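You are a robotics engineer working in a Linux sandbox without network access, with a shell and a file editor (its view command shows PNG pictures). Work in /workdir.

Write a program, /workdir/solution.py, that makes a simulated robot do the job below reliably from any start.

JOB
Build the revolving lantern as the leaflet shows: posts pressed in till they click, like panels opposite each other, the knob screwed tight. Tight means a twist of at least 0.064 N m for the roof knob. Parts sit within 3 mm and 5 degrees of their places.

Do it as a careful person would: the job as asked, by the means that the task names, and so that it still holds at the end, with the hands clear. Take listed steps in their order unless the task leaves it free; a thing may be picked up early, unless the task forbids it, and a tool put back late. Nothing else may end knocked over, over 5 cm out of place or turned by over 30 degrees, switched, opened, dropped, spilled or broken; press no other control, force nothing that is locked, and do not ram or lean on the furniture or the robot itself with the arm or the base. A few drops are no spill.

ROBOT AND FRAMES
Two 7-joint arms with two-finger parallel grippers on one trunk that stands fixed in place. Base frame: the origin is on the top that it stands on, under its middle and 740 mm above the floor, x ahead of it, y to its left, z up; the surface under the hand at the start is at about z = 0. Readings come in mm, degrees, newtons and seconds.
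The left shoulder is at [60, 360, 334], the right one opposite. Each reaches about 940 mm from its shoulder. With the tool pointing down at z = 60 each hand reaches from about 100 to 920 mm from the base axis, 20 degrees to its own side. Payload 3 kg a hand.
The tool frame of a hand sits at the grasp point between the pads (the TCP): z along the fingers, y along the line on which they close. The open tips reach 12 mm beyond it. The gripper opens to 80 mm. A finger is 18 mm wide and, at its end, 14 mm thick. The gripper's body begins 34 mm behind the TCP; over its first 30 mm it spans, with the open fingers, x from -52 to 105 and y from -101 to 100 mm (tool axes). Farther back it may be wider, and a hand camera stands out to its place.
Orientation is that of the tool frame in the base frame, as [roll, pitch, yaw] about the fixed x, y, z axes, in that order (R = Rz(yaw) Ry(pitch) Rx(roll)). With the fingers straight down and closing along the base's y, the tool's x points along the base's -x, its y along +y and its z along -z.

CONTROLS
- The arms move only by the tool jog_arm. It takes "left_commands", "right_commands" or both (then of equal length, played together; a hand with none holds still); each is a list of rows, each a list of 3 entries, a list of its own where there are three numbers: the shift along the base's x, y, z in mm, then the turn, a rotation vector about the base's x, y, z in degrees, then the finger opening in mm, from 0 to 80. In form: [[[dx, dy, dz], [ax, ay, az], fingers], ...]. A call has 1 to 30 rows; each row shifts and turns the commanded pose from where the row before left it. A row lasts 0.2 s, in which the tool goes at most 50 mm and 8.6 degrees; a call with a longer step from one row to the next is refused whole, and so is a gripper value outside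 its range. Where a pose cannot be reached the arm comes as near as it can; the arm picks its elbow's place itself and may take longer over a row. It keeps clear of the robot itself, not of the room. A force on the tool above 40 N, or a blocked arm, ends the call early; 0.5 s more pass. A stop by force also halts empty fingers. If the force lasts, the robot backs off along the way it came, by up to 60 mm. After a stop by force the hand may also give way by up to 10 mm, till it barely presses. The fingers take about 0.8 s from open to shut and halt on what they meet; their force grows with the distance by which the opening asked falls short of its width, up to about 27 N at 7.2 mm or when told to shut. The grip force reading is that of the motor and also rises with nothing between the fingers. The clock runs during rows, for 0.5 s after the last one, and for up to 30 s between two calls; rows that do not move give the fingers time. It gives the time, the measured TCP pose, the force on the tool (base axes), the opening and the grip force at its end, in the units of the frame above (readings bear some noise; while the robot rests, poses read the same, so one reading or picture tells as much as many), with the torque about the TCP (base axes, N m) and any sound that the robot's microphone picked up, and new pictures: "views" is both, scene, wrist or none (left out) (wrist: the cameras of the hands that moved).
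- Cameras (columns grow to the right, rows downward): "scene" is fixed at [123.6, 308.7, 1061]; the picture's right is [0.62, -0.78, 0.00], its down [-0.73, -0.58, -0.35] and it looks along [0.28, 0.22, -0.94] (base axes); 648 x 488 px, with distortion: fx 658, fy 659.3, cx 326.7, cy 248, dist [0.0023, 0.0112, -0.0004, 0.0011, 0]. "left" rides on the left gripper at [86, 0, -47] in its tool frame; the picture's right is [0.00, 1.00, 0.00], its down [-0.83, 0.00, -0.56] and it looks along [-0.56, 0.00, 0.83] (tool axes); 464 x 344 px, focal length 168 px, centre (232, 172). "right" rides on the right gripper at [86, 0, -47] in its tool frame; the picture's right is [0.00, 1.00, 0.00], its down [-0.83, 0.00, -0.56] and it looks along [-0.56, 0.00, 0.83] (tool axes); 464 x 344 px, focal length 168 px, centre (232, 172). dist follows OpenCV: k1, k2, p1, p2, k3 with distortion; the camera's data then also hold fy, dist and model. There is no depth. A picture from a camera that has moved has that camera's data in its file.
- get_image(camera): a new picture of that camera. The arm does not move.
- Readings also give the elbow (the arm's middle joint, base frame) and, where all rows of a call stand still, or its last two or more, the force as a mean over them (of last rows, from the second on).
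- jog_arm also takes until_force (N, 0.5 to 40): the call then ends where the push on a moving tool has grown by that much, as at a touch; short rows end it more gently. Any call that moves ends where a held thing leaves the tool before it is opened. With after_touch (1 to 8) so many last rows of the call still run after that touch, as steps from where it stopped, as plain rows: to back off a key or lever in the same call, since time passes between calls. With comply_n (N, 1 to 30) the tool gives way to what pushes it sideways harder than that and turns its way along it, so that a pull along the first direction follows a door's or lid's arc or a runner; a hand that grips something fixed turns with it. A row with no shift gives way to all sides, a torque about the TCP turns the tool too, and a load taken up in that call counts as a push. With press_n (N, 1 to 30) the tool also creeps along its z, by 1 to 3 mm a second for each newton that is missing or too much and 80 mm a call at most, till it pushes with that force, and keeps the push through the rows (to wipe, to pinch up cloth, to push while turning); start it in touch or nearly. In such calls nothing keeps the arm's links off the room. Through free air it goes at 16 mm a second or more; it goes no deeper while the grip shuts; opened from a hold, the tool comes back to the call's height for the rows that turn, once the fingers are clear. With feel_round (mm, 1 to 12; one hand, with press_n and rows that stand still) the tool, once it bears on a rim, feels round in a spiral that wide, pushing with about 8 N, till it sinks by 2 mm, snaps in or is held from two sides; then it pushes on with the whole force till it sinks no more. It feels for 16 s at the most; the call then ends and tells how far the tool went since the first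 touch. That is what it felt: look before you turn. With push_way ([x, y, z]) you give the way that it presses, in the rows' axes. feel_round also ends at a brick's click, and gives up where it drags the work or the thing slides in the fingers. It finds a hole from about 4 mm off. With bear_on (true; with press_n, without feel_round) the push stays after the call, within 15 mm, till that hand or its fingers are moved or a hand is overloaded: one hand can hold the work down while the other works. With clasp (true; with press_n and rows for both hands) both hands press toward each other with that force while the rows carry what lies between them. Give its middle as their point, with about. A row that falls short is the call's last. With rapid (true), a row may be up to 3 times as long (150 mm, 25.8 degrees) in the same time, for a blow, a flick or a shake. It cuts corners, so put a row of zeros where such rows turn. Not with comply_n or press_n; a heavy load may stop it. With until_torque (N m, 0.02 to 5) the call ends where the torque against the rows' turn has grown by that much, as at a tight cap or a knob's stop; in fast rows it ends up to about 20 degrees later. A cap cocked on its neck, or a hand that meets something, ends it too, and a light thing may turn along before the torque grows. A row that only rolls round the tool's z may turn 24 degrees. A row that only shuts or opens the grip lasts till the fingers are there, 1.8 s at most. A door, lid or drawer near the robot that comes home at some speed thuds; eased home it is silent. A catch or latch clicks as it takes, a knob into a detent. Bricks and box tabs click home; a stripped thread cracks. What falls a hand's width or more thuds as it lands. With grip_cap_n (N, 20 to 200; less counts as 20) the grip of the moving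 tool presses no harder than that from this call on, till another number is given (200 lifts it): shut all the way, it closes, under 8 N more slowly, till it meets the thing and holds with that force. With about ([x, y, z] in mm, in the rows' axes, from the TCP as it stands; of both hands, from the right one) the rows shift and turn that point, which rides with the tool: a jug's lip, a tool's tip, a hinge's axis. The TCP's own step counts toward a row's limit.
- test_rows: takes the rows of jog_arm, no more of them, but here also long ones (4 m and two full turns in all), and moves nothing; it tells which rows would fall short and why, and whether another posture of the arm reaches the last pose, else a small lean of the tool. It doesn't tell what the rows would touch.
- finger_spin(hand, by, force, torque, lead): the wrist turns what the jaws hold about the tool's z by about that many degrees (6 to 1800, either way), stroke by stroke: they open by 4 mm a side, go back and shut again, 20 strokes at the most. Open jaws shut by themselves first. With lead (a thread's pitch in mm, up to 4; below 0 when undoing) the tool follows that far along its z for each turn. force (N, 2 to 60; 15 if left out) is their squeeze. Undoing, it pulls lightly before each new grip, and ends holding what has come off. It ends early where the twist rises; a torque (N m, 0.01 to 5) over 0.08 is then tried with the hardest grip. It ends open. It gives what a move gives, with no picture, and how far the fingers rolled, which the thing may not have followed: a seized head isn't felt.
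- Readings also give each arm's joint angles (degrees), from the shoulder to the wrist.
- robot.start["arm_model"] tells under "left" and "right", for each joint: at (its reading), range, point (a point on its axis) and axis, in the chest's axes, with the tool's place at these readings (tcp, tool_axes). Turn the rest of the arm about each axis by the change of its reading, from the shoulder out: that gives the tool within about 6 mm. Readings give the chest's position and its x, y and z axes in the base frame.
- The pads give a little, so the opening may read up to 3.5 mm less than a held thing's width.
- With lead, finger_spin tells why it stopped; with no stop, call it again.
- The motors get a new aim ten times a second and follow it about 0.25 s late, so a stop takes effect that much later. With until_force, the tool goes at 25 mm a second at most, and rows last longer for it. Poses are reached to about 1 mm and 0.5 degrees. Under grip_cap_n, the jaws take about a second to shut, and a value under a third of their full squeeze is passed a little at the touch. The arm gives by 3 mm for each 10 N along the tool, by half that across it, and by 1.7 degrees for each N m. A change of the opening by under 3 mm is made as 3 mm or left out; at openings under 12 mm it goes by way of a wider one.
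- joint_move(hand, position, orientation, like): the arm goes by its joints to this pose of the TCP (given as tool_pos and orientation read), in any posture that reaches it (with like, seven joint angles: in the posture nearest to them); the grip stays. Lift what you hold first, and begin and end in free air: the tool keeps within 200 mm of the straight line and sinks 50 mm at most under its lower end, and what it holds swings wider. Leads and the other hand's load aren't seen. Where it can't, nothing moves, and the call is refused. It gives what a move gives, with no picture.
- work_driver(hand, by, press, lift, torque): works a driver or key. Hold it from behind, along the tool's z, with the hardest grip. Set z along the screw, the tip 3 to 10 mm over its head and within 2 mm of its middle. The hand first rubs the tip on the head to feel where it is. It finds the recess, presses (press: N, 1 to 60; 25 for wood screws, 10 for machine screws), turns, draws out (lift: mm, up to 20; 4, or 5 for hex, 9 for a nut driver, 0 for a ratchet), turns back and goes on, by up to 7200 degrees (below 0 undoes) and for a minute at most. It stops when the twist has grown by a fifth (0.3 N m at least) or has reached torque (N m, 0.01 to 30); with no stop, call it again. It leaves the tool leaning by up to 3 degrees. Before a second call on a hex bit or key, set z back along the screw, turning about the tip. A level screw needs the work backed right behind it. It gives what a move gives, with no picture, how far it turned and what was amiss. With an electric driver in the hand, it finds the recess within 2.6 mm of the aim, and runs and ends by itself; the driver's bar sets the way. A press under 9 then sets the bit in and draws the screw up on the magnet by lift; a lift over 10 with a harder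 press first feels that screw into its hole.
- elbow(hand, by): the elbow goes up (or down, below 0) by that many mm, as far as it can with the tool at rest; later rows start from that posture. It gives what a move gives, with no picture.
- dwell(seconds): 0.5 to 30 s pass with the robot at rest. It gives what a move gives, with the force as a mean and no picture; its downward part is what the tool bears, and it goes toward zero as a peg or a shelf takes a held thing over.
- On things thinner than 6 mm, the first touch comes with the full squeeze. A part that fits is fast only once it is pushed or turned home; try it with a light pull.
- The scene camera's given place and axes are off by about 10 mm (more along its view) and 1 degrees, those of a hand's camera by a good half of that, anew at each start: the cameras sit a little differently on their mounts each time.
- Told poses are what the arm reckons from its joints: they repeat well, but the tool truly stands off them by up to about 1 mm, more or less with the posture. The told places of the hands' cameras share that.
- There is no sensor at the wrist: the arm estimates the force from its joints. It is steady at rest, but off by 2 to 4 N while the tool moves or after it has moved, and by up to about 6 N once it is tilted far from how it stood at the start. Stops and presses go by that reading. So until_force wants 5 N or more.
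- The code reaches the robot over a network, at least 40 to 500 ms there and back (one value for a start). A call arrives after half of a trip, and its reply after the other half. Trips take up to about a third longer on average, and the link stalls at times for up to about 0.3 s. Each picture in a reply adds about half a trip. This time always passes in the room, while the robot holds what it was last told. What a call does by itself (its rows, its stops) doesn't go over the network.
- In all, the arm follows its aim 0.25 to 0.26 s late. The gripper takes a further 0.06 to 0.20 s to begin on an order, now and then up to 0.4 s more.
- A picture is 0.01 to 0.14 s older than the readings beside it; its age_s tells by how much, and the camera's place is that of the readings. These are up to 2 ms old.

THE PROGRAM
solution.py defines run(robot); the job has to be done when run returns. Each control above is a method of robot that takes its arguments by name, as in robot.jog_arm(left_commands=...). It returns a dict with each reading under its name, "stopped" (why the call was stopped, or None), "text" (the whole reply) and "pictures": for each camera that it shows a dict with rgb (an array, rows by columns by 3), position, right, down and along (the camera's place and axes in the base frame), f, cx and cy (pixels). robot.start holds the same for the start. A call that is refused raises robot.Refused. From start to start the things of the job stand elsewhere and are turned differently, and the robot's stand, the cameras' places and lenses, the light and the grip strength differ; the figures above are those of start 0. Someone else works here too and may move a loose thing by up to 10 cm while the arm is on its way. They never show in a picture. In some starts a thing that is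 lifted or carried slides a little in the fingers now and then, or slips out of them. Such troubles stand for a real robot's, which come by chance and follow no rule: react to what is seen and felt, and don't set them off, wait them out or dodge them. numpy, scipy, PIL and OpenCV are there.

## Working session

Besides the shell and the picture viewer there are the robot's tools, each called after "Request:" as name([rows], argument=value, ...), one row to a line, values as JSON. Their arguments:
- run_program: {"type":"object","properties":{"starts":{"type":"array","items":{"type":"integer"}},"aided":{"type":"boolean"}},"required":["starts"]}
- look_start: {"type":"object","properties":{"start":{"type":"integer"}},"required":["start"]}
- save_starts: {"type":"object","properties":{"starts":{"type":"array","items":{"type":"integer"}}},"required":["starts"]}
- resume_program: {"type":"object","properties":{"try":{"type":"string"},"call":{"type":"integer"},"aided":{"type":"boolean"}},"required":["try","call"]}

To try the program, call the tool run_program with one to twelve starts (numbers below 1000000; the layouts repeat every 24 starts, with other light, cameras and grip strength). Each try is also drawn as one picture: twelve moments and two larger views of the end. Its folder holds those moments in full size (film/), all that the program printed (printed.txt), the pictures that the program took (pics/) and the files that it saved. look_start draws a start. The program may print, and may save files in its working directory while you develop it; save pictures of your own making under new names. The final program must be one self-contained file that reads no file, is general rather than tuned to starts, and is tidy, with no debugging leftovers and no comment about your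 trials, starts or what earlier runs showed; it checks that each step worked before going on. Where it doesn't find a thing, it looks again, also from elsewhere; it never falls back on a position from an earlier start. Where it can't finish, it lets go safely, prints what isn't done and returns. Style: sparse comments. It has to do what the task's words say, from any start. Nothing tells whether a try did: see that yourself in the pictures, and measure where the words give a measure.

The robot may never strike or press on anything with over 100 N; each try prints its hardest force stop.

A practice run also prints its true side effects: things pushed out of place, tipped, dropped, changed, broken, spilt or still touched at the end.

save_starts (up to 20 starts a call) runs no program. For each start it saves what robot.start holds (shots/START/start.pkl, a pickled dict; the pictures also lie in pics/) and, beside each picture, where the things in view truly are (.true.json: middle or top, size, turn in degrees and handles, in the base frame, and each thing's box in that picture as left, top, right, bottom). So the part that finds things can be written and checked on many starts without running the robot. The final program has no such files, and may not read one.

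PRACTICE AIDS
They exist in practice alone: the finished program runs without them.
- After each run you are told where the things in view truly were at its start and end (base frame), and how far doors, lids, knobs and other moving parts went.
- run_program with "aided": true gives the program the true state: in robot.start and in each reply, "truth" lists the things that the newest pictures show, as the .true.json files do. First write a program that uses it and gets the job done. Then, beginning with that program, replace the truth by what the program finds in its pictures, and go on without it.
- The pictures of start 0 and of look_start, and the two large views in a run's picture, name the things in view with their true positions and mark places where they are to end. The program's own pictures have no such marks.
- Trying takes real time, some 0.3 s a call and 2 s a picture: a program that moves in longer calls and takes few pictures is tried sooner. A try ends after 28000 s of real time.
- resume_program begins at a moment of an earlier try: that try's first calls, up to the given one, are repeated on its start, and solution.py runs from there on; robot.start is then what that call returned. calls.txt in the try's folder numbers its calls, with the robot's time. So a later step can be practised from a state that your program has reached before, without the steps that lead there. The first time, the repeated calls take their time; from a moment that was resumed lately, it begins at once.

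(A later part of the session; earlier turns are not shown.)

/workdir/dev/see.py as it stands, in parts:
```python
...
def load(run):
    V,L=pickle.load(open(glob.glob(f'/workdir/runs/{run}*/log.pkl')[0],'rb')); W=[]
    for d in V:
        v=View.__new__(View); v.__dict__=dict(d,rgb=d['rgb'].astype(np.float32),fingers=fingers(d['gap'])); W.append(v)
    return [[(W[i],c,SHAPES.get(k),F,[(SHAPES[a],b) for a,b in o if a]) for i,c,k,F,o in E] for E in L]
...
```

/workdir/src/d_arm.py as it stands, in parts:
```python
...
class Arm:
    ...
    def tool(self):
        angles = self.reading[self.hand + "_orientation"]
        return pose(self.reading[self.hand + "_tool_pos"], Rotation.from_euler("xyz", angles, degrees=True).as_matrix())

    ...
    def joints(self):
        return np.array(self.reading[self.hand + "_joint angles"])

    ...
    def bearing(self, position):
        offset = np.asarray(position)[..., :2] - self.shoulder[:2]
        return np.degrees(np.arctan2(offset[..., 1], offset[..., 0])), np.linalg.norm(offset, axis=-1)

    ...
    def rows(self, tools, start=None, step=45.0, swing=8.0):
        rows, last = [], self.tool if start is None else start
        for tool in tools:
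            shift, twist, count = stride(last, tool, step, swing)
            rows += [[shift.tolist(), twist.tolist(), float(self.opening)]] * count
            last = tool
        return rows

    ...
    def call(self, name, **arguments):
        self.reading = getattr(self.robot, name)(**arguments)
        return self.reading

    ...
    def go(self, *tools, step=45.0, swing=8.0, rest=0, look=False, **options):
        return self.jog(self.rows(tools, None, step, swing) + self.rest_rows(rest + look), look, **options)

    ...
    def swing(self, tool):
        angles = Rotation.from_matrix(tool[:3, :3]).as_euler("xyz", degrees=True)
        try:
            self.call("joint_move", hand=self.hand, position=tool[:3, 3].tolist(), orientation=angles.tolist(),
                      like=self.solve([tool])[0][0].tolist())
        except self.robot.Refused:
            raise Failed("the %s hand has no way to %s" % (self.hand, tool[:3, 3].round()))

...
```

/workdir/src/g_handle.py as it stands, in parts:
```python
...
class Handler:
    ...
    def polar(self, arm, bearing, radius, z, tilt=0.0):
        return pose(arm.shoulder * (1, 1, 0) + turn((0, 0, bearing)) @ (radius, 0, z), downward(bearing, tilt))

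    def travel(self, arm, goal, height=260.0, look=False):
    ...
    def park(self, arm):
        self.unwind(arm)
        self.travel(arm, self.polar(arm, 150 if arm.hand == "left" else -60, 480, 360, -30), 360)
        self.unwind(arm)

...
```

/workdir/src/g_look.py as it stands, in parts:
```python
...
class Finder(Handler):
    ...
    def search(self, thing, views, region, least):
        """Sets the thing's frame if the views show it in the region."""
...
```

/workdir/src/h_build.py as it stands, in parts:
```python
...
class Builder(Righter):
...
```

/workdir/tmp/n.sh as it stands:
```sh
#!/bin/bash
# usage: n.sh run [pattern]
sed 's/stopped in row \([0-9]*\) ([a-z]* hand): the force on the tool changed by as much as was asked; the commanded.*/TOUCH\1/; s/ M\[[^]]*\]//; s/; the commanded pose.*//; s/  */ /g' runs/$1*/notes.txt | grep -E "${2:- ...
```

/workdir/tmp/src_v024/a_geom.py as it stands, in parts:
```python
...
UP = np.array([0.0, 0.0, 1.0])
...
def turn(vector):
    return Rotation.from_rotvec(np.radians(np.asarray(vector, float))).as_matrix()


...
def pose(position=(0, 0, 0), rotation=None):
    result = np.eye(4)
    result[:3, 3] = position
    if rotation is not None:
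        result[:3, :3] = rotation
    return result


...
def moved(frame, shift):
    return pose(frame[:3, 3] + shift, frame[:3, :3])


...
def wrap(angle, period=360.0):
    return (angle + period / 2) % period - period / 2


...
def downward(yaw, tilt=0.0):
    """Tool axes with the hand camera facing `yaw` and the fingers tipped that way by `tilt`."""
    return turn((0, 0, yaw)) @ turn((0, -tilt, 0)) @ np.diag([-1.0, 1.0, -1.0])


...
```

View /workdir/tmp/a.png

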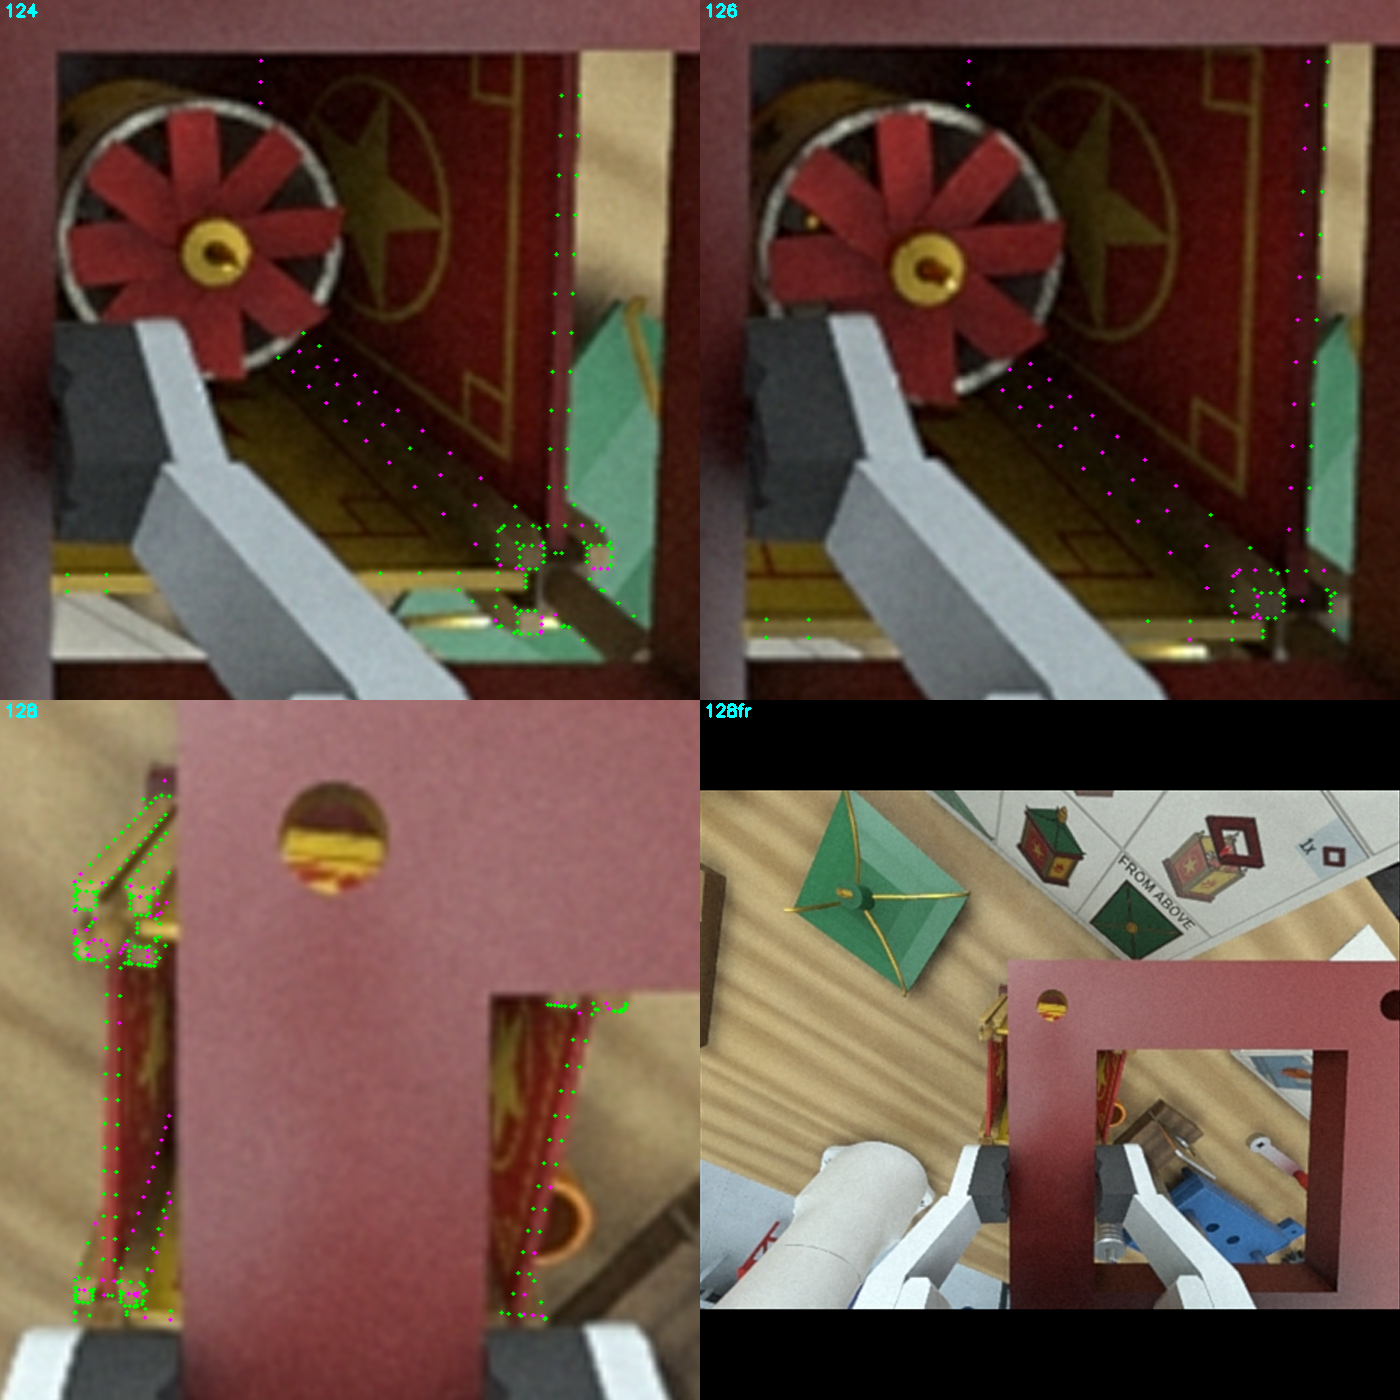

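```bash
cd /workdir && tmp/n.sh 028_start46 . 260 | cut -c1-260 | head -70; tail -30 runs/028_start46/calls.txt | cut -c1-200
```

```text
posture left 0.06 [ -2. -14. 0. 130. 0. 64. -2.] [ -2. -14. 0. 130. 0. 64. -2.]
posture left 50.79 [-94. 13. -61. 103. 8. 100. -8.] [-150. 7. 0. 104. 0. 100. -0.]
posture right 2.06 [ 29. 5. 5. 108. -0. 66. 34.] [ 34. 5. 0. 109. -0. 66. 34.]
posture right 1.07 [ 33. -1. 12. 121. 0. 89. -0.] [ 45. -1. 0. 121. -0. 89. -0.]
posture right 36.72 [51. 23. 26. 90. -7. 97. 6.] [72. 21. 0. 90. 0. 97. -0.]
posture right 20.94 [-27. 8. -35. 104. 3. 100. -3.] [-60. 7. 0. 104. 0. 100. 0.]
posture left 50.79 [-94. 13. -61. 103. 8. 100. -8.] [-150. 7. 0. 104. 0. 100. -0.]
posture left 8.05 [ 10. -3. 28. 123. 1. 88. -1.] [ 38. -3. 0. 123. -0. 88. -0.]
posture left 0.26 [-15. -6. 0. 127. 0. 88. 0.] [-15. -6. 0. 127. 0. 88. 0.]
stock base [[0.85, 0.49, 0.0]]
stock frame [[0.85, 0.31, 0.0]]
stock roof [[0.83, 0.27, 0.0]]
stock rack [[0.72, 0.44, 0.0], [0.72, 0.44, 0.0]]
stock stand [[0.63, 0.41, 0.0], [0.63, 0.32, 0.0]]
stock drum [[0.71, 0.36, 0.0]]
stock lamp [[0.88, 0.22, 0.0]]
stock knob [[0.89, 0.47, 92.0], [0.89, 0.42, 92.0]]
posture left 11.53 [-43. -7. -19. 127. -2. 88. 2.] [-62. -6. 0. 127. -0. 88. 0.]
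#0 lens left [ 1.32 0.56 0.68 0.53 0.23 -0.06 8.27 3.42 1.11] 0.99
posture left 110.78 [ 25. 27. 47. 134. -57. 26. -117.] [ 75. 17. 0. 138. -17. 14. -145.]
UNWOUND left 2.16 [ 59. 1. 18. 108. -0. 80. 0.] l t89 [ 184.1 -156. 380.2] F[-0.5 -1.2 0.3] gap 80.0/0 
posture left 45.55 [-96. 12. -58. 103. 7. 100. -7.] [-150. 7. 0. 104. -0. 100. -0.]
posture right 20.94 [-27. 8. -35. 104. 3. 100. -3.] [-60. 7. 0. 104. 0. 100. 0.]
#1 lens right [-3.66 5.82 1. -0.4 0.17 -0.49 -0.1 -0.04 -0.39] 0.97
#2 survey
stock base [[0.91, 0.87, 0.0]]
stock frame [[0.9, 0.92, 0.0]]
stock roof [[0.89, 0.61, 0.0]]
stock rack [[0.76, 0.7, 0.0], [0.76, 0.61, 0.0]]
stock stand [[0.75, 0.72, 0.0], [0.75, 0.72, 0.0]]
stock drum [[0.73, 0.78, 0.0]]
stock lamp [[0.82, 0.73, 0.0]]
stock knob [[0.9, 0.84, 92.0], [0.9, 0.81, 92.0]]
posture right 38.58 [ 62. -19. -22. 166. -2. 43. -151.] [ 43. -18. 0. 165. 8. 43. -158.]
posture right 24.97 [-22. 8. -40. 104. 4. 100. -4.] [-60. 7. 0. 104. -0. 100. -0.]
posture left 45.55 [-96. 12. -58. 103. 7. 100. -7.] [-150. 7. 0. 104. -0. 100. -0.]
== left 5.79 tilt 42 yaw -120 [0.55 0.71] 
#3 refit lamp [-0.49 -0.15 0.07 -0. 0. -0. ] 0.93
#4 refit lamp [ 0.13 0.36 0.3 -0. 0. -0.01] 0.95
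down [0.18 0.03 1.65] l t163 [297. 304.2 23.2] F[-2.8 1.5 1.2] gap 52.0/0 
shut l t165 [297.3 304.3 23.2] F[-3.2 1.2 1.4] gap 34.8/40 
== left 0.00 tilt 42 yaw 135 [0. 0.] 
#5 held lamp 0.85 1.77 1.77
 err lamp [-0.9 -0.2 1.9] tilt 0 0.2
#6 lantern [ 0.36 0.1 0.01 0.01 -0.01 0.28] 0.99
#7 held lamp 0.84 1.75 1.77
 err lamp [-1.6 0.3 1.4] tilt 0 0.3
#8 lantern [-0.41 -0.21 -0.1 0.02 -0.02 0.01] 0.99
off [-0.02 -0.36 -0.74] [ 0.17 -0.21 0.2 ]
#9 held lamp 0.84 1.75 1.72
 err lamp [-1. 0.2 1.1] tilt 0 0.3
#10 lantern [ 0.16 -0.02 -0.2 0.02 -0.03 -0. ] 0.94
off [ 0.02 -0.31 0.65] [-0.22 -0.16 -0.33]
in 15.72 l t182 [ 203.9 -167.8 37.3] F[ 0. -1.5 1.7] gap 34.8/40 TOUCH5
press 15.63 l t184 [ 204.3 -168.5 37.2] F[-0.8 0.3 9.1] gap 34.8/40 
eased 15.72 l t185 [ 204. -167.5 37.3] F[-0.1 -0.7 0.8] gap 34.8/40 
 truth lantern base [196.0, -166.0, 11.0] -6.00 0 [0.0, 22.0]
 truth round lamp [197.0, -166.0, 26.0] 96.00 0 [14.0, 38.0]
#11 lantern [-2.64 -3.26 -0.27 0.01 -0.01 -0.08] 0.95
#12 refit lamp [ 1.01 -0.04 0.18 -0. 0. -0. ] 0.90
seat lamp 0.90 [-0.23 0.98 0.18] [ 0. -0. -0.]
posture left 50.96 [53. 43. 20. 93. 4. 84. 25.] [69. 42. 0. 93. 15. 86. 17.]
JOINT MOVE left hand would fall short: row 1, 3 (row 1: the arm would meet the other arm; short by 33.0 mm and 0.0 degrees; another posture of the arm reaches the last pose) l t191 [ 204.2 -167.9 268. ] F[-1.4 0.2 0.8] gap 48.8/0 left hand out of reach, approa
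EXC e
 plan = self.pick(self.plan(thing, seats), self.feasible)
 File "solution.py", line 1247, in pick
 result = test(*options[k][1:])
 File "solution.py", line 1360, in feasible
 self.use(arm)
 ~~~~~~~~^^^^^
94 154.3 s jog_arm
95 155.7 s jog_arm
96 159.5 s jog_arm
97 163.1 s jog_arm
98 165.0 s jog_arm
99 166.6 s jog_arm
100 168.5 s jog_arm
101 168.7 s test_rows
102 168.9 s test_rows
103 173.0 s jog_arm
104 174.3 s elbow
105 175.9 s jog_arm
106 178.8 s jog_arm
107 180.2 s jog_arm
108 182.0 s jog_arm
109 184.1 s jog_arm
110 185.1 s jog_arm
111 186.3 s jog_arm
112 188.0 s jog_arm
113 189.2 s test_rows
114 189.2 s test_rows
115 189.3 s test_rows
116 189.3 s test_rows
117 190.9 s jog_arm
118 191.8 s jog_arm
119 191.9 s test_rows
120 192.0 s test_rows
121 192.0 s test_rows
122 192.1 s test_rows
123 192.9 s jog_arm
```

View /workdir/runs/028_start46/film.png

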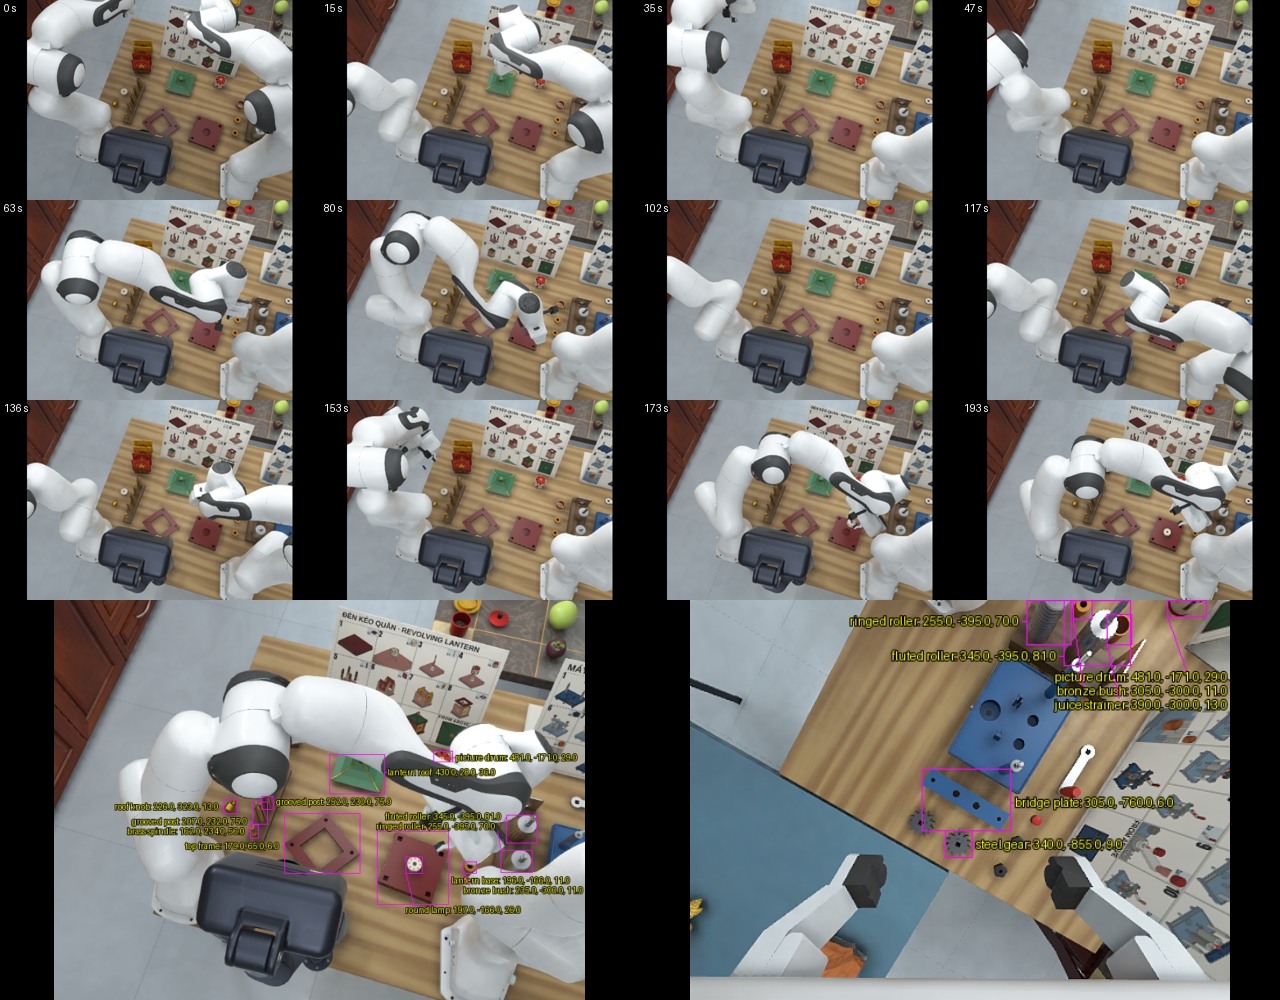

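```bash
cd /workdir && tmp/n.sh 028_start37 "^ no|^==" 230 | head -100 | cut -c1-200 | awk '{k=$2" "$5" "$7; if(!(k in s)){s[k]=1; print}}' | head -60
```

```text
 no left 14.89 tilt 42 yaw 120 [ 0.73 -0.53] hort: row 18, 19, 20 (row 18: joint 4 at its end (1 is at the shoulder); short by 25.0 mm and 0.0 degrees; another posture of the arm reaches the last pose
 no left 15.14 tilt 42 yaw 40 [-0.89 -0.16] hort: row 15, 16, 17, 18, 19, 20, 21, 22, 23, 24, 25, 26 (row 15: the arm would meet the robot's body; short by 45.0 mm and 9.0 degrees; another posture of 
 no left 15.16 tilt 42 yaw 130 [ 0.73 -0.53] hort: row 18, 19, 20 (row 18: the arm would meet the robot's body; short by 39.0 mm and 0.0 degrees; another posture of the arm reaches the last pose)
 no left 16.26 tilt 42 yaw 50 [0. 0.] hort: row 18, 19, 20, 21, 22, 23 (row 18: the arm would meet the robot's body; short by 53.0 mm and 0.0 degrees; another posture of the arm reaches the last pose)
 no left 18.12 tilt 42 yaw 110 [0. 0.] hort: row 15, 17, 18, 19, 20, 21, 22, 23, 24 (row 15: the arm would meet the robot's body; short by 18.0 mm and 4.0 degrees; another posture of the arm reaches t
 no left 19.14 tilt 47 yaw 130 [0. 0.] hort: row 15, 17, 18, 19, 20, 21, 22, 23, 24 (row 15: the arm would meet the robot's body; short by 11.0 mm and 2.0 degrees; another posture of the arm reaches t
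 no left 18.93 tilt 47 yaw 120 [0. 0.] hort: row 17, 18, 19, 20, 21, 22, 23 (row 17: the arm would meet the robot's body; short by 31.0 mm and 0.0 degrees; another posture of the arm reaches the last 
 no left 20.12 tilt 47 yaw 40 [-0.89 -0.16] hort: row 15, 16, 17, 18, 19, 20, 21, 22, 23, 24, 25, 26 (row 15: the arm would meet the robot's body; short by 42.0 mm and 9.0 degrees; another posture of 
 no left 22.04 tilt 47 yaw 50 [-0.88 -0.16] hort: row 15, 16, 17, 18, 19, 20, 21, 22, 23, 24, 25, 26 (row 15: the arm would meet the robot's body; short by 27.0 mm and 5.0 degrees; another posture of 
 no right 38.25 tilt 47 yaw 30 [0. 0.] short: row 9, 10, 11, 12, 13, 14, 15, 16, 17, 18, 19 (row 9: the arm would meet the other arm; short by 19.0 mm and 4.0 degrees; another posture of the arm reach
 no left 37.58 tilt 42 yaw 20 [-0.89 -0.15] hort: row 15, 16, 17, 18, 19, 20, 21, 22, 23, 24, 25, 26 (row 15: the arm would meet the robot's body; short by 73.0 mm and 16.0 degrees; another posture of
 no left 28.35 tilt 47 yaw 110 [0. 0.] hort: row 17, 18, 19, 20, 21, 22, 23 (row 17: the arm would meet the robot's body; short by 28.0 mm and 0.0 degrees; another posture of the arm reaches the last 
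 no left 46.83 tilt 47 yaw 20 [ 0.68 -0.59] hort: row 17, 18, 19, 20, 21, 22 (row 17: joint 1, 4 at its end (1 is at the shoulder); short by 59.0 mm and 0.0 degrees; another posture of the arm reaches
 no left 36.73 tilt 34 yaw 30 [-0.89 -0.16] hort: row 15, 16, 17, 18, 19, 20, 21, 22, 23, 24, 25, 26 (row 15: the arm would meet the robot's body; short by 59.0 mm and 12.0 degrees; another posture of
 no left 32.25 tilt 34 yaw 40 [-0.88 -0.16] hort: row 15, 16, 17, 18, 19, 20, 21, 22, 23, 24, 25, 26 (row 15: the arm would meet the robot's body; short by 45.0 mm and 9.0 degrees; another posture of 
 no left 34.19 tilt 42 yaw 30 [-0.89 -0.15] hort: row 15, 16, 17, 18, 19, 20, 21, 22, 23, 24, 25, 26 (row 15: the arm would meet the robot's body; short by 60.0 mm and 13.0 degrees; another posture of
 no left 39.69 tilt 34 yaw 110 [ 0.72 -0.54] hort: row 18, 19, 20 (row 18: the arm would meet the robot's body; short by 22.0 mm and 0.0 degrees; another posture of the arm reaches the last pose)
 no left 36.53 tilt 34 yaw 120 [ 0.72 -0.53] hort: row 18, 19, 20 (row 18: the arm would meet the robot's body; short by 23.0 mm and 0.0 degrees; another posture of the arm reaches the last pose)
 no left 42.61 tilt 47 yaw 30 [0. 0.] hort: row 14, 15, 16, 17, 18, 19, 20, 21, 22, 23, 24 (row 14: the arm would meet the robot's body; short by 14.0 mm and 3.0 degrees; another posture of the arm re
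 no right 31.60 tilt 42 yaw 30 [0. 0.] short: row 10, 11, 12, 13, 14, 15, 16, 17, 18, 19 (row 10: the arm would meet the other arm; short by 159.0 mm and 30.0 degrees; no clear posture reaches the las
 no left 21.90 tilt 47 yaw 140 [ 0.73 -0.52] hort: row 18, 19, 20 (row 18: the arm would meet the robot's body; short by 50.0 mm and 0.0 degrees; another posture of the arm reaches the last pose)
```

View /workdir/runs/028_start37/film.png

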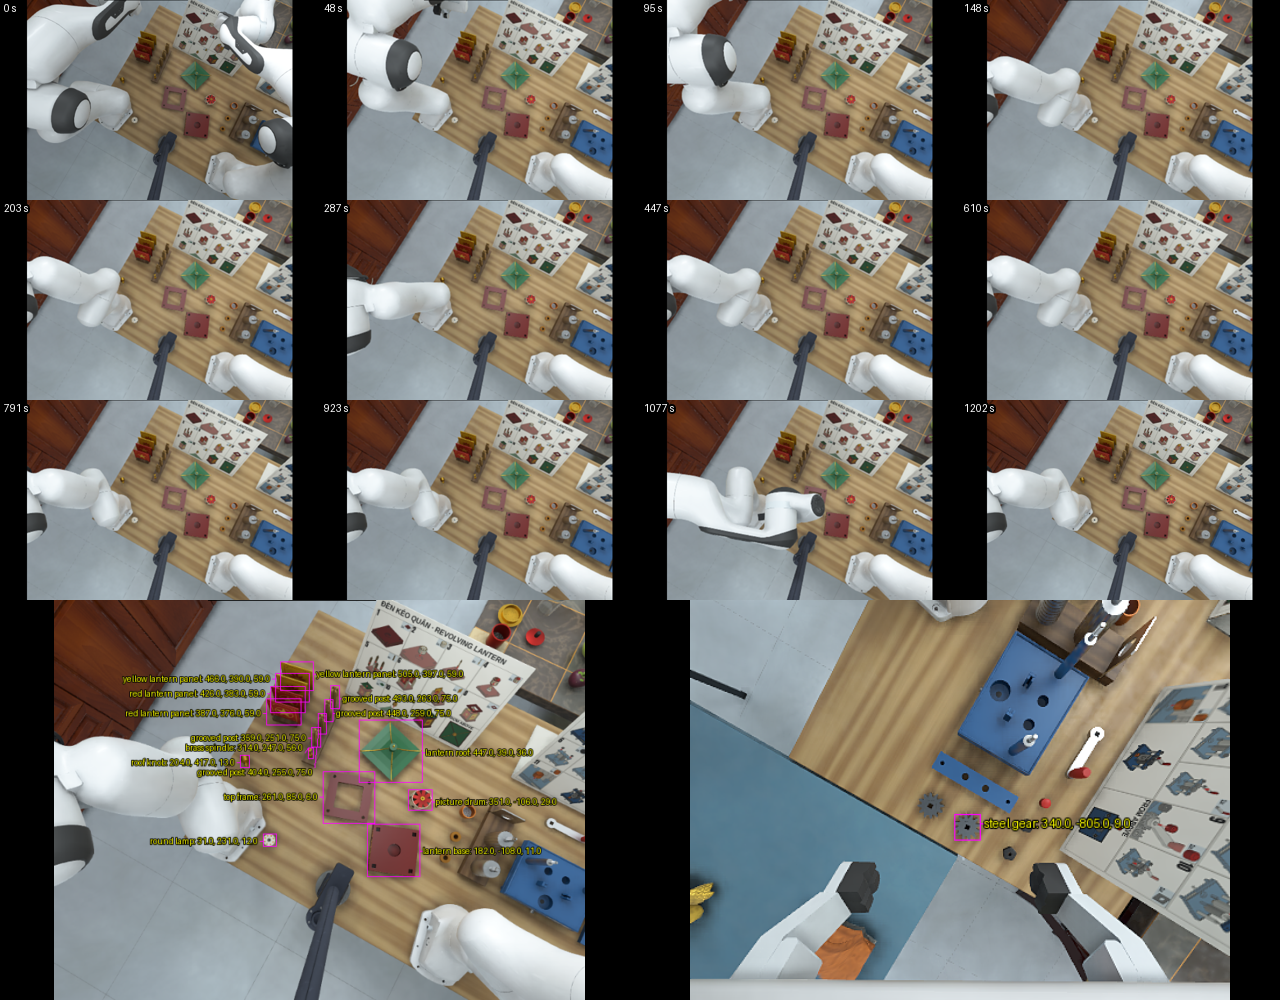

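```bash
cd /workdir && cat dev/off.py dev/e15.py; python3 -c "
import pickle,numpy as np,glob
np.set_printoptions(precision=2,suppress=True,linewidth=170)
print(len(glob.glob('shots/*')))
s=pickle.load(open('shots/13/start.pkl','rb'))
for h in ('left','right'):
  for k,v in s['arm_model'][h].items(): print(h,k,np.array(v).tolist())
print(s['text'][-1500:])
"
```

```text
import sys,pickle,glob,json
for f in sorted(glob.glob('/workdir/src/[a-h]_*.py'))+['/workdir/dev/dlib.py']: exec(open(f).read())
class Fake:
    def __init__(s,n): s.start=pickle.load(open(f'/workdir/shots/{n}/start.pkl','rb'))
def truth(n):
    tr={}
    for f in glob.glob(f'/workdir/shots/{n}/pics/*.true.json'):
        for t in json.load(open(f))['things']: tr[(t['name'],tuple(t['centre']))]=t
    return list(tr.values())
class Off(Logged,Handler):
    def note(self,*a,**k): pass
def world(n):
    d=Off(Fake(n)); d.from_truth(truth(n)); return d
def run(robot):
    d=Builder(robot); L,R=d.arms; out=open('notes.txt','w')
    for arm in d.arms: arm.go(moved(arm.tool,max(360-arm.tool[2,3],1)*UP))
    d.park(R); d.active=L
    for rel in (0,30,-30,60,-60,120,-120,150,-150,180):
        d.travel(L,pose(L.shoulder*(1,1,0)+turn((0,0,33))@(380,0,300),downward(33+rel,0)),300); d.unwind(L)
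        for tilt in ((-30,-46,-55,-65) if abs(rel)<90 else (15,22,29,36)):
            z=max(13,least_height(tilt)); axes=downward(33+rel,tilt); P=lambda r,z:pose(L.shoulder*(1,1,0)+turn((0,0,33))@(r,0,z),axes)
            radii=list(range(190,89,-10)); way=[P(380,300),P(300,130),P(220,z+30)]+[P(r,z) for r in radii]
            rows=L.rows(way,None,2000,170); t=robot.test_rows(left_commands=rows)['text']
            import re
            m=re.search(r'fall short: row (\d+).*?\((.*)',t); k=int(m.group(1))-(len(rows)-len(radii)) if m else len(radii)+1
            s=L.strain([P(r,z) for r in radii]); mine=[r for r,c in zip(radii,s) if c<20]
            print(rel,tilt,'z%.0f'%z,'least radius',radii[k-2] if k>1 else None,'mine',min(mine) if mine else None,m.group(2)[:60] if m else '','ANOTHER' if 'another posture of the arm reaches' in t else '',file=out,flush=True)
24
left at [2.68, -30.12, 1.26, 149.62, 0.74, 60.53, 3.4]
left range [[-164.0, 164.0], [-99.0, 99.0], [-164.0, 164.0], [6.0, 174.0], [-164.0, 164.0], [-33.0, 179.0], [-209.0, 119.0]]
left point [[60.0, 360.0, 0.0], [60.0, 360.0, 0.0], [-98.4, 367.4, 273.4], [-27.2, 362.3, 314.8], [346.9, 338.9, 197.5], [346.9, 338.9, 197.5], [434.7, 333.6, 90.4]]
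left axis [[0.0, 0.0, -1.0], [0.0468, 0.9989, 0.0], [0.5013, -0.0235, -0.8649], [0.0658, 0.9978, 0.0111], [-0.8688, 0.0519, 0.4924], [0.0595, 0.9982, -0.0002], [0.0005, 0.0002, 1.0]]
left slides [False, False, False, False, False, False, False]
left tcp [434.6, 333.6, -9.6]
left tool_axes [[-1.0, 0.0001, 0.0005], [0.0001, 1.0, -0.0002], [-0.0005, -0.0002, -1.0]]
right at [24.44, 20.43, 4.95, 95.49, -2.01, 64.03, 29.87]
right range [[-164.0, 164.0], [-99.0, 99.0], [-164.0, 164.0], [6.0, 174.0], [-164.0, 164.0], [-33.0, 179.0], [-209.0, 119.0]]
right point [[60.0, -360.0, 0.0], [60.0, -360.0, 0.0], [160.4, -314.4, 296.2], [227.6, -276.0, 267.5], [559.7, -88.1, 174.3], [559.7, -88.1, 174.3], [636.2, -44.1, 67.5]]
right axis [[0.0, 0.0, 1.0], [-0.4138, 0.9104, 0.0], [0.3178, 0.1444, 0.9371], [-0.4859, 0.8735, 0.0301], [0.7801, 0.4489, -0.4359], [-0.4994, 0.8664, -0.0015], [0.0027, -0.0001, -1.0]]
right slides [False, False, False, False, False, False, False]
right tcp [636.5, -44.2, -32.5]
right tool_axes [[-1.0, -0.0016, -0.0027], [-0.0016, 1.0, -0.0001], [0.0027, -0.0001, -1.0]]
clock: 0.0
left_tool_pos: [434.6, 333.7, 324.5]
left_orientation: [180.0, 0.0, 180.0]
left_wrist_force: [0.0, 0.0, 0.0]
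left_moment: [0.0, 0.0, 0.0]
left_finger_gap: 80.1
left_grasp_force: 0.2
left_joint angles: [2.7, -30.1, 1.3, 149.6, 0.7, 60.5, 3.4]
left_elbow: [-26.8, 361.9, 648.8]
right_tool_pos: [636.7, -44.2, 301.4]
right_orientation: [180.0, 0.2, -179.9]
right_wrist_force: [0.0, 0.0, 0.0]
right_moment: [0.0, 0.0, 0.0]
right_finger_gap: 80.1
right_grasp_force: 0.1
right_joint angles: [24.4, 20.4, 5.0, 95.5, -2.0, 64.0, 29.9]
right_elbow: [228.1, -275.8, 600.9]
chest position: [-0.1, 0.0, 334.1]
chest axes: [[1.0, 0.0, 0.0], [0.0, 1.0, 0.0], [0.0, 0.0, 1.0]]
```

```bash
cd /workdir && cat > dev/e16.py <<'EOF'
def run(robot):
    import re
    d=Builder(robot); L,R=d.arms; out=open('notes.txt','w')
    for arm in d.arms: arm.go(moved(arm.tool,max(360-arm.tool[2,3],1)*UP))
    d.park(R); d.active=L
    lamp=np.array([31,231,21.]); b=L.bearing(lamp)[0]
    def ask(arm,tools):
        try: t=robot.test_rows(**{arm.hand+'_commands':arm.rows(tools,None,2000,170)})['text']
        except robot.Refused as e: return 'refused'
        return 'OK' if 'every row is in reach' in t else ('other' if 'another posture of the arm reaches' in t else 'no')+'/'+re.search(r'\(row \d+: (.*?);',t).group(1)[-14:]
    d.travel(L,d.polar(L,-40,380,300),300)
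    for tilt in (20,10,0,-12,-25):
        print('L',tilt,[(rel,ask(L,[pose(lamp,downward(b+rel,tilt))])) for rel in range(-180,180,30)],file=out,flush=True)
    for sign in (1,-1):
      for rel,tilt in ((180,0),(0,0),(30,-25)):
        g=pose(lamp,downward(b+rel,tilt)); top=moved(g,200*UP)
        like=[-b,25,0,150,sign*160,10,float(wrap(-rel+180+45)-45)]
        try:
            L.call('joint_move',hand='left',position=top[:3,3].tolist(),orientation=Rotation.from_matrix(top[:3,:3]).as_euler('xyz',degrees=True).tolist(),like=like)
            print(sign,rel,tilt,L.joints.round(),L.reading['stopped'],ask(L,[moved(g,100*UP),moved(g,50*UP),g]),file=out,flush=True)
        except robot.Refused as e: print(sign,rel,tilt,'refused',e,file=out,flush=True)
    L.swing(d.polar(L,-20,440,380,-10)); d.park(L)
    d.travel(R,d.polar(R,65,560,300),300)
    for tilt in (25,12,0,-12,-25,-42):
        print('R',tilt,[(rel,ask(R,[pose(lamp,downward(rel,tilt))])) for rel in range(-180,180,20)],file=out,flush=True)
EOF
./mk e16
```

```text
(no output)
```

Request:
run_program(starts=[37], aided=true)

```text
start 37: the program ran to its end; ended at 75 s after 192 calls; force stops 0; side effects: none; picture: runs/029_start37/film.png
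truly, at the start (base frame, mm): lantern base middle [182.0, -108.0, 11.0], turned 111.0 degrees; red lantern panel middle [387.0, 376.0, 59.0], turned -80.0 degrees; yellow lantern panel middle [466.0, 390.0, 59.0], turned -80.0 degrees; red lantern panel middle [426.0, 383.0, 59.0], turned -80.0 degrees; yellow lantern panel middle [505.0, 397.0, 59.0], turned -80.0 degrees; round lamp middle [31.0, 231.0, 12.0], turned 92.0 degrees; brass spindle middle [314.0, 247.0, 56.0], turned -85.0 degrees; picture drum middle [351.0, -106.0, 29.0], turned 103.0 degrees; top frame middle [261.0, 85.0, 6.0], turned -72.0 degrees; lantern roof middle [447.0, 39.0, 36.0], turned 73.0 degrees; grooved post middle [493.0, 263.0, 75.0], turned -85.0 degrees; grooved post middle [448.0, 259.0, 75.0], turned -85.0 degrees; grooved post middle [404.0, 255.0, 75.0], turned -85.0 degrees; grooved post middle [359.0, 251.0, 75.0], turned -85.0 degrees; roof knob middle [204.0, 417.0, 13.0], turned -137.0 degrees; lantern leaflet middle [649.0, 45.0, 133.0], turned -90.0 degrees
truly, at the end (base frame, mm): lantern base middle [182.0, -108.0, 11.0], turned 111.0 degrees; red lantern panel middle [387.0, 376.0, 59.0], turned -80.0 degrees; yellow lantern panel middle [466.0, 390.0, 59.0], turned -80.0 degrees; red lantern panel middle [426.0, 383.0, 59.0], turned -80.0 degrees; yellow lantern panel middle [505.0, 397.0, 59.0], turned -80.0 degrees; round lamp middle [31.0, 231.0, 12.0], turned 92.0 degrees; brass spindle middle [314.0, 247.0, 56.0], turned -85.0 degrees; picture drum middle [351.0, -106.0, 29.0], turned 103.0 degrees; top frame middle [261.0, 85.0, 6.0], turned -72.0 degrees; lantern roof middle [447.0, 39.0, 36.0], turned 73.0 degrees; grooved post middle [493.0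, 263.0, 75.0], turned -85.0 degrees; grooved post middle [448.0, 259.0, 75.0], turned -85.0 degrees; grooved post middle [404.0, 255.0, 75.0], turned -85.0 degrees; grooved post middle [359.0, 251.0, 75.0], turned -85.0 degrees; roof knob middle [204.0, 417.0, 13.0], turned -137.0 degrees; post holder middle [404.0, 255.0, 10.0], turned 95.0 degrees
```

```bash
cd /workdir && cat runs/029_start37/notes.txt | sed "s/'//g"
```

```text
L 20 [(-180, no/ the shoulder)), (-150, no/ the shoulder)), (-120, no/ the shoulder)), (-90, no/ the shoulder)), (-60, no/ the shoulder)), (-30, no/ the shoulder)), (0, no/ the shoulder)), (30, no/ the shoulder)), (60, no/ the shoulder)), (90, no/ the shoulder)), (120, no/ the shoulder)), (150, no/ the shoulder))]
L 10 [(-180, no/ the shoulder)), (-150, no/ the shoulder)), (-120, no/ the shoulder)), (-90, no/ the shoulder)), (-60, no/ the shoulder)), (-30, no/ the shoulder)), (0, no/ the shoulder)), (30, no/ the shoulder)), (60, no/ the shoulder)), (90, no/ the shoulder)), (120, no/ the shoulder)), (150, no/ the shoulder))]
L 0 [(-180, no/ the shoulder)), (-150, no/ the shoulder)), (-120, no/ the shoulder)), (-90, no/ the shoulder)), (-60, no/ the shoulder)), (-30, no/ the shoulder)), (0, no/ the shoulder)), (30, no/ the shoulder)), (60, no/ the shoulder)), (90, no/ the shoulder)), (120, no/ the shoulder)), (150, no/ the shoulder))]
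L -12 [(-180, no/ the shoulder)), (-150, no/ the shoulder)), (-120, no/ the shoulder)), (-90, no/ the shoulder)), (-60, no/ the shoulder)), (-30, no/ the shoulder)), (0, no/ the shoulder)), (30, no/ the shoulder)), (60, no/ the shoulder)), (90, no/ the shoulder)), (120, no/ the shoulder)), (150, no/ the shoulder))]
L -25 [(-180, no/ the shoulder)), (-150, no/ the shoulder)), (-120, no/ the shoulder)), (-90, no/ the shoulder)), (-60, no/ the shoulder)), (-30, no/ the shoulder)), (0, no/ the shoulder)), (30, no/ the shoulder)), (60, no/ the shoulder)), (90, no/ the shoulder)), (120, no/ the shoulder)), (150, no/ the shoulder))]
1 180 0 refused it found no way there; nothing moved
1 0 0 refused it found no way there; nothing moved
1 30 -25 refused it found no way there; nothing moved
-1 180 0 refused it found no way there; nothing moved
-1 0 0 refused it found no way there; nothing moved
-1 30 -25 refused it found no way there; nothing moved
R 25 [(-180, "no/e robots body"), (-160, "no/e robots body"), (-140, "no/e robots body"), (-120, "no/e robots body"), (-100, no/ the other arm), (-80, no/ the other arm), (-60, "no/e robots body"), (-40, "no/e robots body"), (-20, no/ the other arm), (0, no/ the other arm), (20, "no/e robots body"), (40, "no/e robots body"), (60, "no/e robots body"), (80, OK), (100, "no/e robots body"), (120, "no/e robots body"), (140, "no/e robots body"), (160, "no/e robots body")]
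R 12 [(-180, "no/e robots body"), (-160, "no/e robots body"), (-140, "no/e robots body"), (-120, "no/e robots body"), (-100, no/ the other arm), (-80, "no/e robots body"), (-60, "no/e robots body"), (-40, "no/e robots body"), (-20, no/ the other arm), (0, no/ the other arm), (20, "no/e robots body"), (40, "no/e robots body"), (60, "no/e robots body"), (80, "no/e robots body"), (100, "no/e robots body"), (120, "no/e robots body"), (140, "no/e robots body"), (160, "no/e robots body")]
R 0 [(-180, "no/e robots body"), (-160, "no/e robots body"), (-140, "no/e robots body"), (-120, "no/e robots body"), (-100, no/ the other arm), (-80, "no/e robots body"), (-60, "no/e robots body"), (-40, "no/e robots body"), (-20, "no/e robots body"), (0, no/ the other arm), (20, "no/e robots body"), (40, "no/e robots body"), (60, "no/e robots body"), (80, "no/e robots body"), (100, "no/e robots body"), (120, "no/e robots body"), (140, "no/e robots body"), (160, "no/e robots body")]
R -12 [(-180, "no/e robots body"), (-160, "no/e robots body"), (-140, "no/e robots body"), (-120, "no/e robots body"), (-100, no/ the other arm), (-80, "no/e robots body"), (-60, "no/e robots body"), (-40, "no/e robots body"), (-20, "no/e robots body"), (0, "no/e robots body"), (20, no/ the other arm), (40, "no/e robots body"), (60, "no/e robots body"), (80, "no/e robots body"), (100, "no/e robots body"), (120, "no/e robots body"), (140, "no/e robots body"), (160, "no/e robots body")]
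R -25 [(-180, "no/e robots body"), (-160, "no/e robots body"), (-140, no/ the other arm), (-120, "no/e robots body"), (-100, "no/e robots body"), (-80, "no/e robots body"), (-60, "no/e robots body"), (-40, "no/e robots body"), (-20, "no/e robots body"), (0, "no/e robots body"), (20, "no/e robots body"), (40, no/ the other arm), (60, no/ the other arm), (80, no/ the other arm), (100, no/ the other arm), (120, no/ the other arm), (140, no/ the other arm), (160, "no/e robots body")]
R -42 [(-180, no/ the other arm), (-160, no/ the other arm), (-140, no/ the other arm), (-120, "no/e robots body"), (-100, "no/e robots body"), (-80, "no/e robots body"), (-60, "no/e robots body"), (-40, "no/e robots body"), (-20, "no/e robots body"), (0, "no/e robots body"), (20, "no/e robots body"), (40, no/ the other arm), (60, no/ the other arm), (80, no/ the other arm), (100, no/ the other arm), (120, no/ the other arm), (140, no/ the other arm), (160, no/ the other arm)]
```

```bash
cd /workdir && cat > dev/e16.py <<'EOF'
def run(robot):
    import re
    d=Builder(robot); L,R=d.arms; out=open('notes.txt','w')
    for arm in d.arms: arm.go(moved(arm.tool,max(360-arm.tool[2,3],1)*UP))
    d.park(R); d.active=L
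    lamp=np.array([31,231,21.]); b=L.bearing(lamp)[0]
    def ask(arm,tools):
        try: t=robot.test_rows(**{arm.hand+'_commands':arm.rows(tools,None,2000,170)})['text']
        except robot.Refused as e: return 'refused'
        if 'every row is in reach' in t: return '  OK   '
        w=re.search(r'\(row (\d+): (.*?);.*?by ([\d.]+)',t)
        return ('*' if 'another posture of the arm reaches' in t else ' ')+w.group(1)+('B' if 'body' in w.group(2) else 'A' if 'other arm' in w.group(2) else 'J' if 'joint' in w.group(2) else '?')+'%-4.0f'%float(w.group(3))
    d.travel(L,d.polar(L,-40,380,300),300)
    for tilt in (-42,-50,-58,-66):
        f=lambda rel:pose(lamp+turn((0,0,b+rel))@(9,0,0),downward(b+rel,tilt))
        print('L',tilt,' '.join('%d:%s'%(rel,ask(L,[moved(f(rel),(120,-60,60)),f(rel)])) for rel in range(10,90,10)),file=out,flush=True)
    d.park(L)
    d.travel(R,d.polar(R,70,560,300,20),300)
    for tilt in (15,22,29,36,45):
        f=lambda rel:pose(lamp-turn((0,0,rel))@(5,0,0),downward(rel,tilt))
        print('R',tilt,' '.join('%d:%s'%(rel,ask(R,[moved(f(rel),(140,-40,100)),f(rel)])) for rel in range(60,150,10)),file=out,flush=True)
    for tilt in (15,22,29):
      for roll in (-15,15):
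        f=lambda rel:pose(lamp-turn((0,0,rel))@(5,0,0),downward(rel,tilt)@turn((roll,0,0)))
        print('R',tilt,roll,' '.join('%d:%s'%(rel,ask(R,[moved(f(rel),(140,-40,100)),f(rel)])) for rel in range(60,150,10)),file=out,flush=True)
    d.travel(R,pose((300,150,300),downward(-60,-20)),300)
    for tilt in (-25,-35,-45,-55,-65):
        f=lambda rel:pose(lamp+turn((0,0,rel))@(9,0,0),downward(rel,tilt))
        print('R',tilt,' '.join('%d:%s'%(rel,ask(R,[moved(f(rel),(140,-40,100)),f(rel)])) for rel in range(-100,0,10)),file=out,flush=True)
EOF
./mk e16
```

```text
(no output)
```

Request:
run_program(starts=[37])

```text
start 37: the program ran to its end; ended at 82 s after 201 calls; force stops 0; side effects: none; picture: runs/030_start37/film.png
truly, at the start (base frame, mm): lantern base middle [182.0, -108.0, 11.0], turned 111.0 degrees; red lantern panel middle [387.0, 376.0, 59.0], turned -80.0 degrees; yellow lantern panel middle [466.0, 390.0, 59.0], turned -80.0 degrees; red lantern panel middle [426.0, 383.0, 59.0], turned -80.0 degrees; yellow lantern panel middle [505.0, 397.0, 59.0], turned -80.0 degrees; round lamp middle [31.0, 231.0, 12.0], turned 92.0 degrees; brass spindle middle [314.0, 247.0, 56.0], turned -85.0 degrees; picture drum middle [351.0, -106.0, 29.0], turned 103.0 degrees; top frame middle [261.0, 85.0, 6.0], turned -72.0 degrees; lantern roof middle [447.0, 39.0, 36.0], turned 73.0 degrees; grooved post middle [493.0, 263.0, 75.0], turned -85.0 degrees; grooved post middle [448.0, 259.0, 75.0], turned -85.0 degrees; grooved post middle [404.0, 255.0, 75.0], turned -85.0 degrees; grooved post middle [359.0, 251.0, 75.0], turned -85.0 degrees; roof knob middle [204.0, 417.0, 13.0], turned -137.0 degrees; lantern leaflet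 middle [649.0, 45.0, 133.0], turned -90.0 degrees
truly, at the end (base frame, mm): lantern base middle [182.0, -108.0, 11.0], turned 111.0 degrees; red lantern panel middle [387.0, 376.0, 59.0], turned -80.0 degrees; yellow lantern panel middle [466.0, 390.0, 59.0], turned -80.0 degrees; red lantern panel middle [426.0, 383.0, 59.0], turned -80.0 degrees; yellow lantern panel middle [505.0, 397.0, 59.0], turned -80.0 degrees; round lamp middle [31.0, 231.0, 12.0], turned 92.0 degrees; brass spindle middle [314.0, 247.0, 56.0], turned -85.0 degrees; picture drum middle [351.0, -106.0, 29.0], turned 103.0 degrees; top frame middle [261.0, 85.0, 6.0], turned -72.0 degrees; lantern roof middle [447.0, 39.0, 36.0], turned 73.0 degrees; grooved post middle [493.0, 263.0, 75.0], turned -85.0 degrees; grooved post middle [448.0, 259.0, 75.0], turned -85.0 degrees; grooved post middle [404.0, 255.0, 75.0], turned -85.0 degrees; grooved post middle [359.0, 251.0, 75.0], turned -85.0 degrees; roof knob middle [204.0, 417.0, 13.0], turned -137.0 degrees; post holder middle [404.0, 255.0, 10.0], turned 95.0 degrees
```

```bash
cd /workdir && cat runs/030_start37/notes.txt
```

```text
L -42 10:  OK    20:  OK    30:  OK    40:  OK    50:  OK    60: 2B28   70: 2B46   80: 2B57  
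L -50 10: 2B18   20:  OK    30:  OK    40:  OK    50:  OK    60: 2B32   70: 2B46   80: 2B55  
L -58 10: 2B35   20:  OK    30:  OK    40:  OK    50:  OK    60: 2B34   70: 2B46   80: 2B55  
L -66 10: 2B49   20: 2B12   30:  OK    40:  OK    50:  OK    60: 2B34   70: 2B46   80: 2B55  
R 15 60: 2B75   70: 2B48   80: 2B39   90: 2B33   100: 2B41   110: 2B47   120: 2B47   130: 2B40   140: 2B61  
R 22 60: 2B59   70:  OK    80:  OK    90:  OK    100:  OK    110:  OK    120: 2B7    130: 2B39   140: 2B55  
R 29 60:  OK    70:  OK    80:  OK    90:  OK    100:  OK    110:  OK    120:  OK    130: 2B41   140: 2B57  
R 36 60:  OK    70:  OK    80:  OK    90:*2B43   100:*2B10   110:  OK    120:  OK    130: 2B43   140: 2B58  
R 45 60:*2B73   70:*2B55   80: 2B121  90:*2B66   100:  OK    110:  OK    120:  OK    130: 2B43   140: 2B59  
R 15 -15 60: 2B19   70: 2B26   80: 2B29   90: 2B34   100: 2B46   110: 2B57   120: 2B66   130: 2B70   140: 2B72  
R 15 15 60: 2B142  70: 2B70   80: 2B55   90: 2B28   100:  OK    110:  OK    120: 2B6    130: 2B41   140: 2B66  
R 22 -15 60:  OK    70:  OK    80:  OK    90: 2B10   100: 2B28   110: 2B40   120: 2B48   130: 2B55   140: 2B66  
R 22 15 60: 2B98   70: 2B6    80:  OK    90:  OK    100:  OK    110:  OK    120:  OK    130: 2B29   140: 2B47  
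R 29 -15 60: 2B54   70:  OK    80:  OK    90:  OK    100:  OK    110: 2B11   120: 2B25   130: 2B46   140: 2B63  
R 29 15 60: 2B92   70:  OK    80:  OK    90:  OK    100:  OK    110:  OK    120:*2B33   130: 2B29   140: 2B46  
R -25 -100: 2B98   -90: 2B84   -80: 2B84   -70: 2B84   -60: 2B84   -50: 2B84   -40: 2B81   -30: 2B68   -20: 2B88   -10: 2B109 
R -35 -100: 2B75   -90: 2B66   -80: 2B62   -70: 2B65   -60: 2B63   -50: 2B59   -40: 2B52   -30: 2B66   -20: 2B80   -10: 2B101 
R -45 -100: 2B120  -90: 2B58   -80:  OK    -70:  OK    -60:  OK    -50: 2B36   -40: 2B54   -30: 2B68   -20: 2B80   -10: 2B92  
R -55 -100: 2B173  -90: 2B105  -80: 2B18   -70:  OK    -60:  OK    -50: 2B37   -40: 2B54   -30: 2B68   -20: 2B80   -10: 2B90  
R -65 -100: 1J29   -90: 2J162  -80: 2J33   -70:  OK    -60:  OK    -50:*2B36   -40: 2B54   -30: 2B68   -20: 2B80   -10: 2B90  
```

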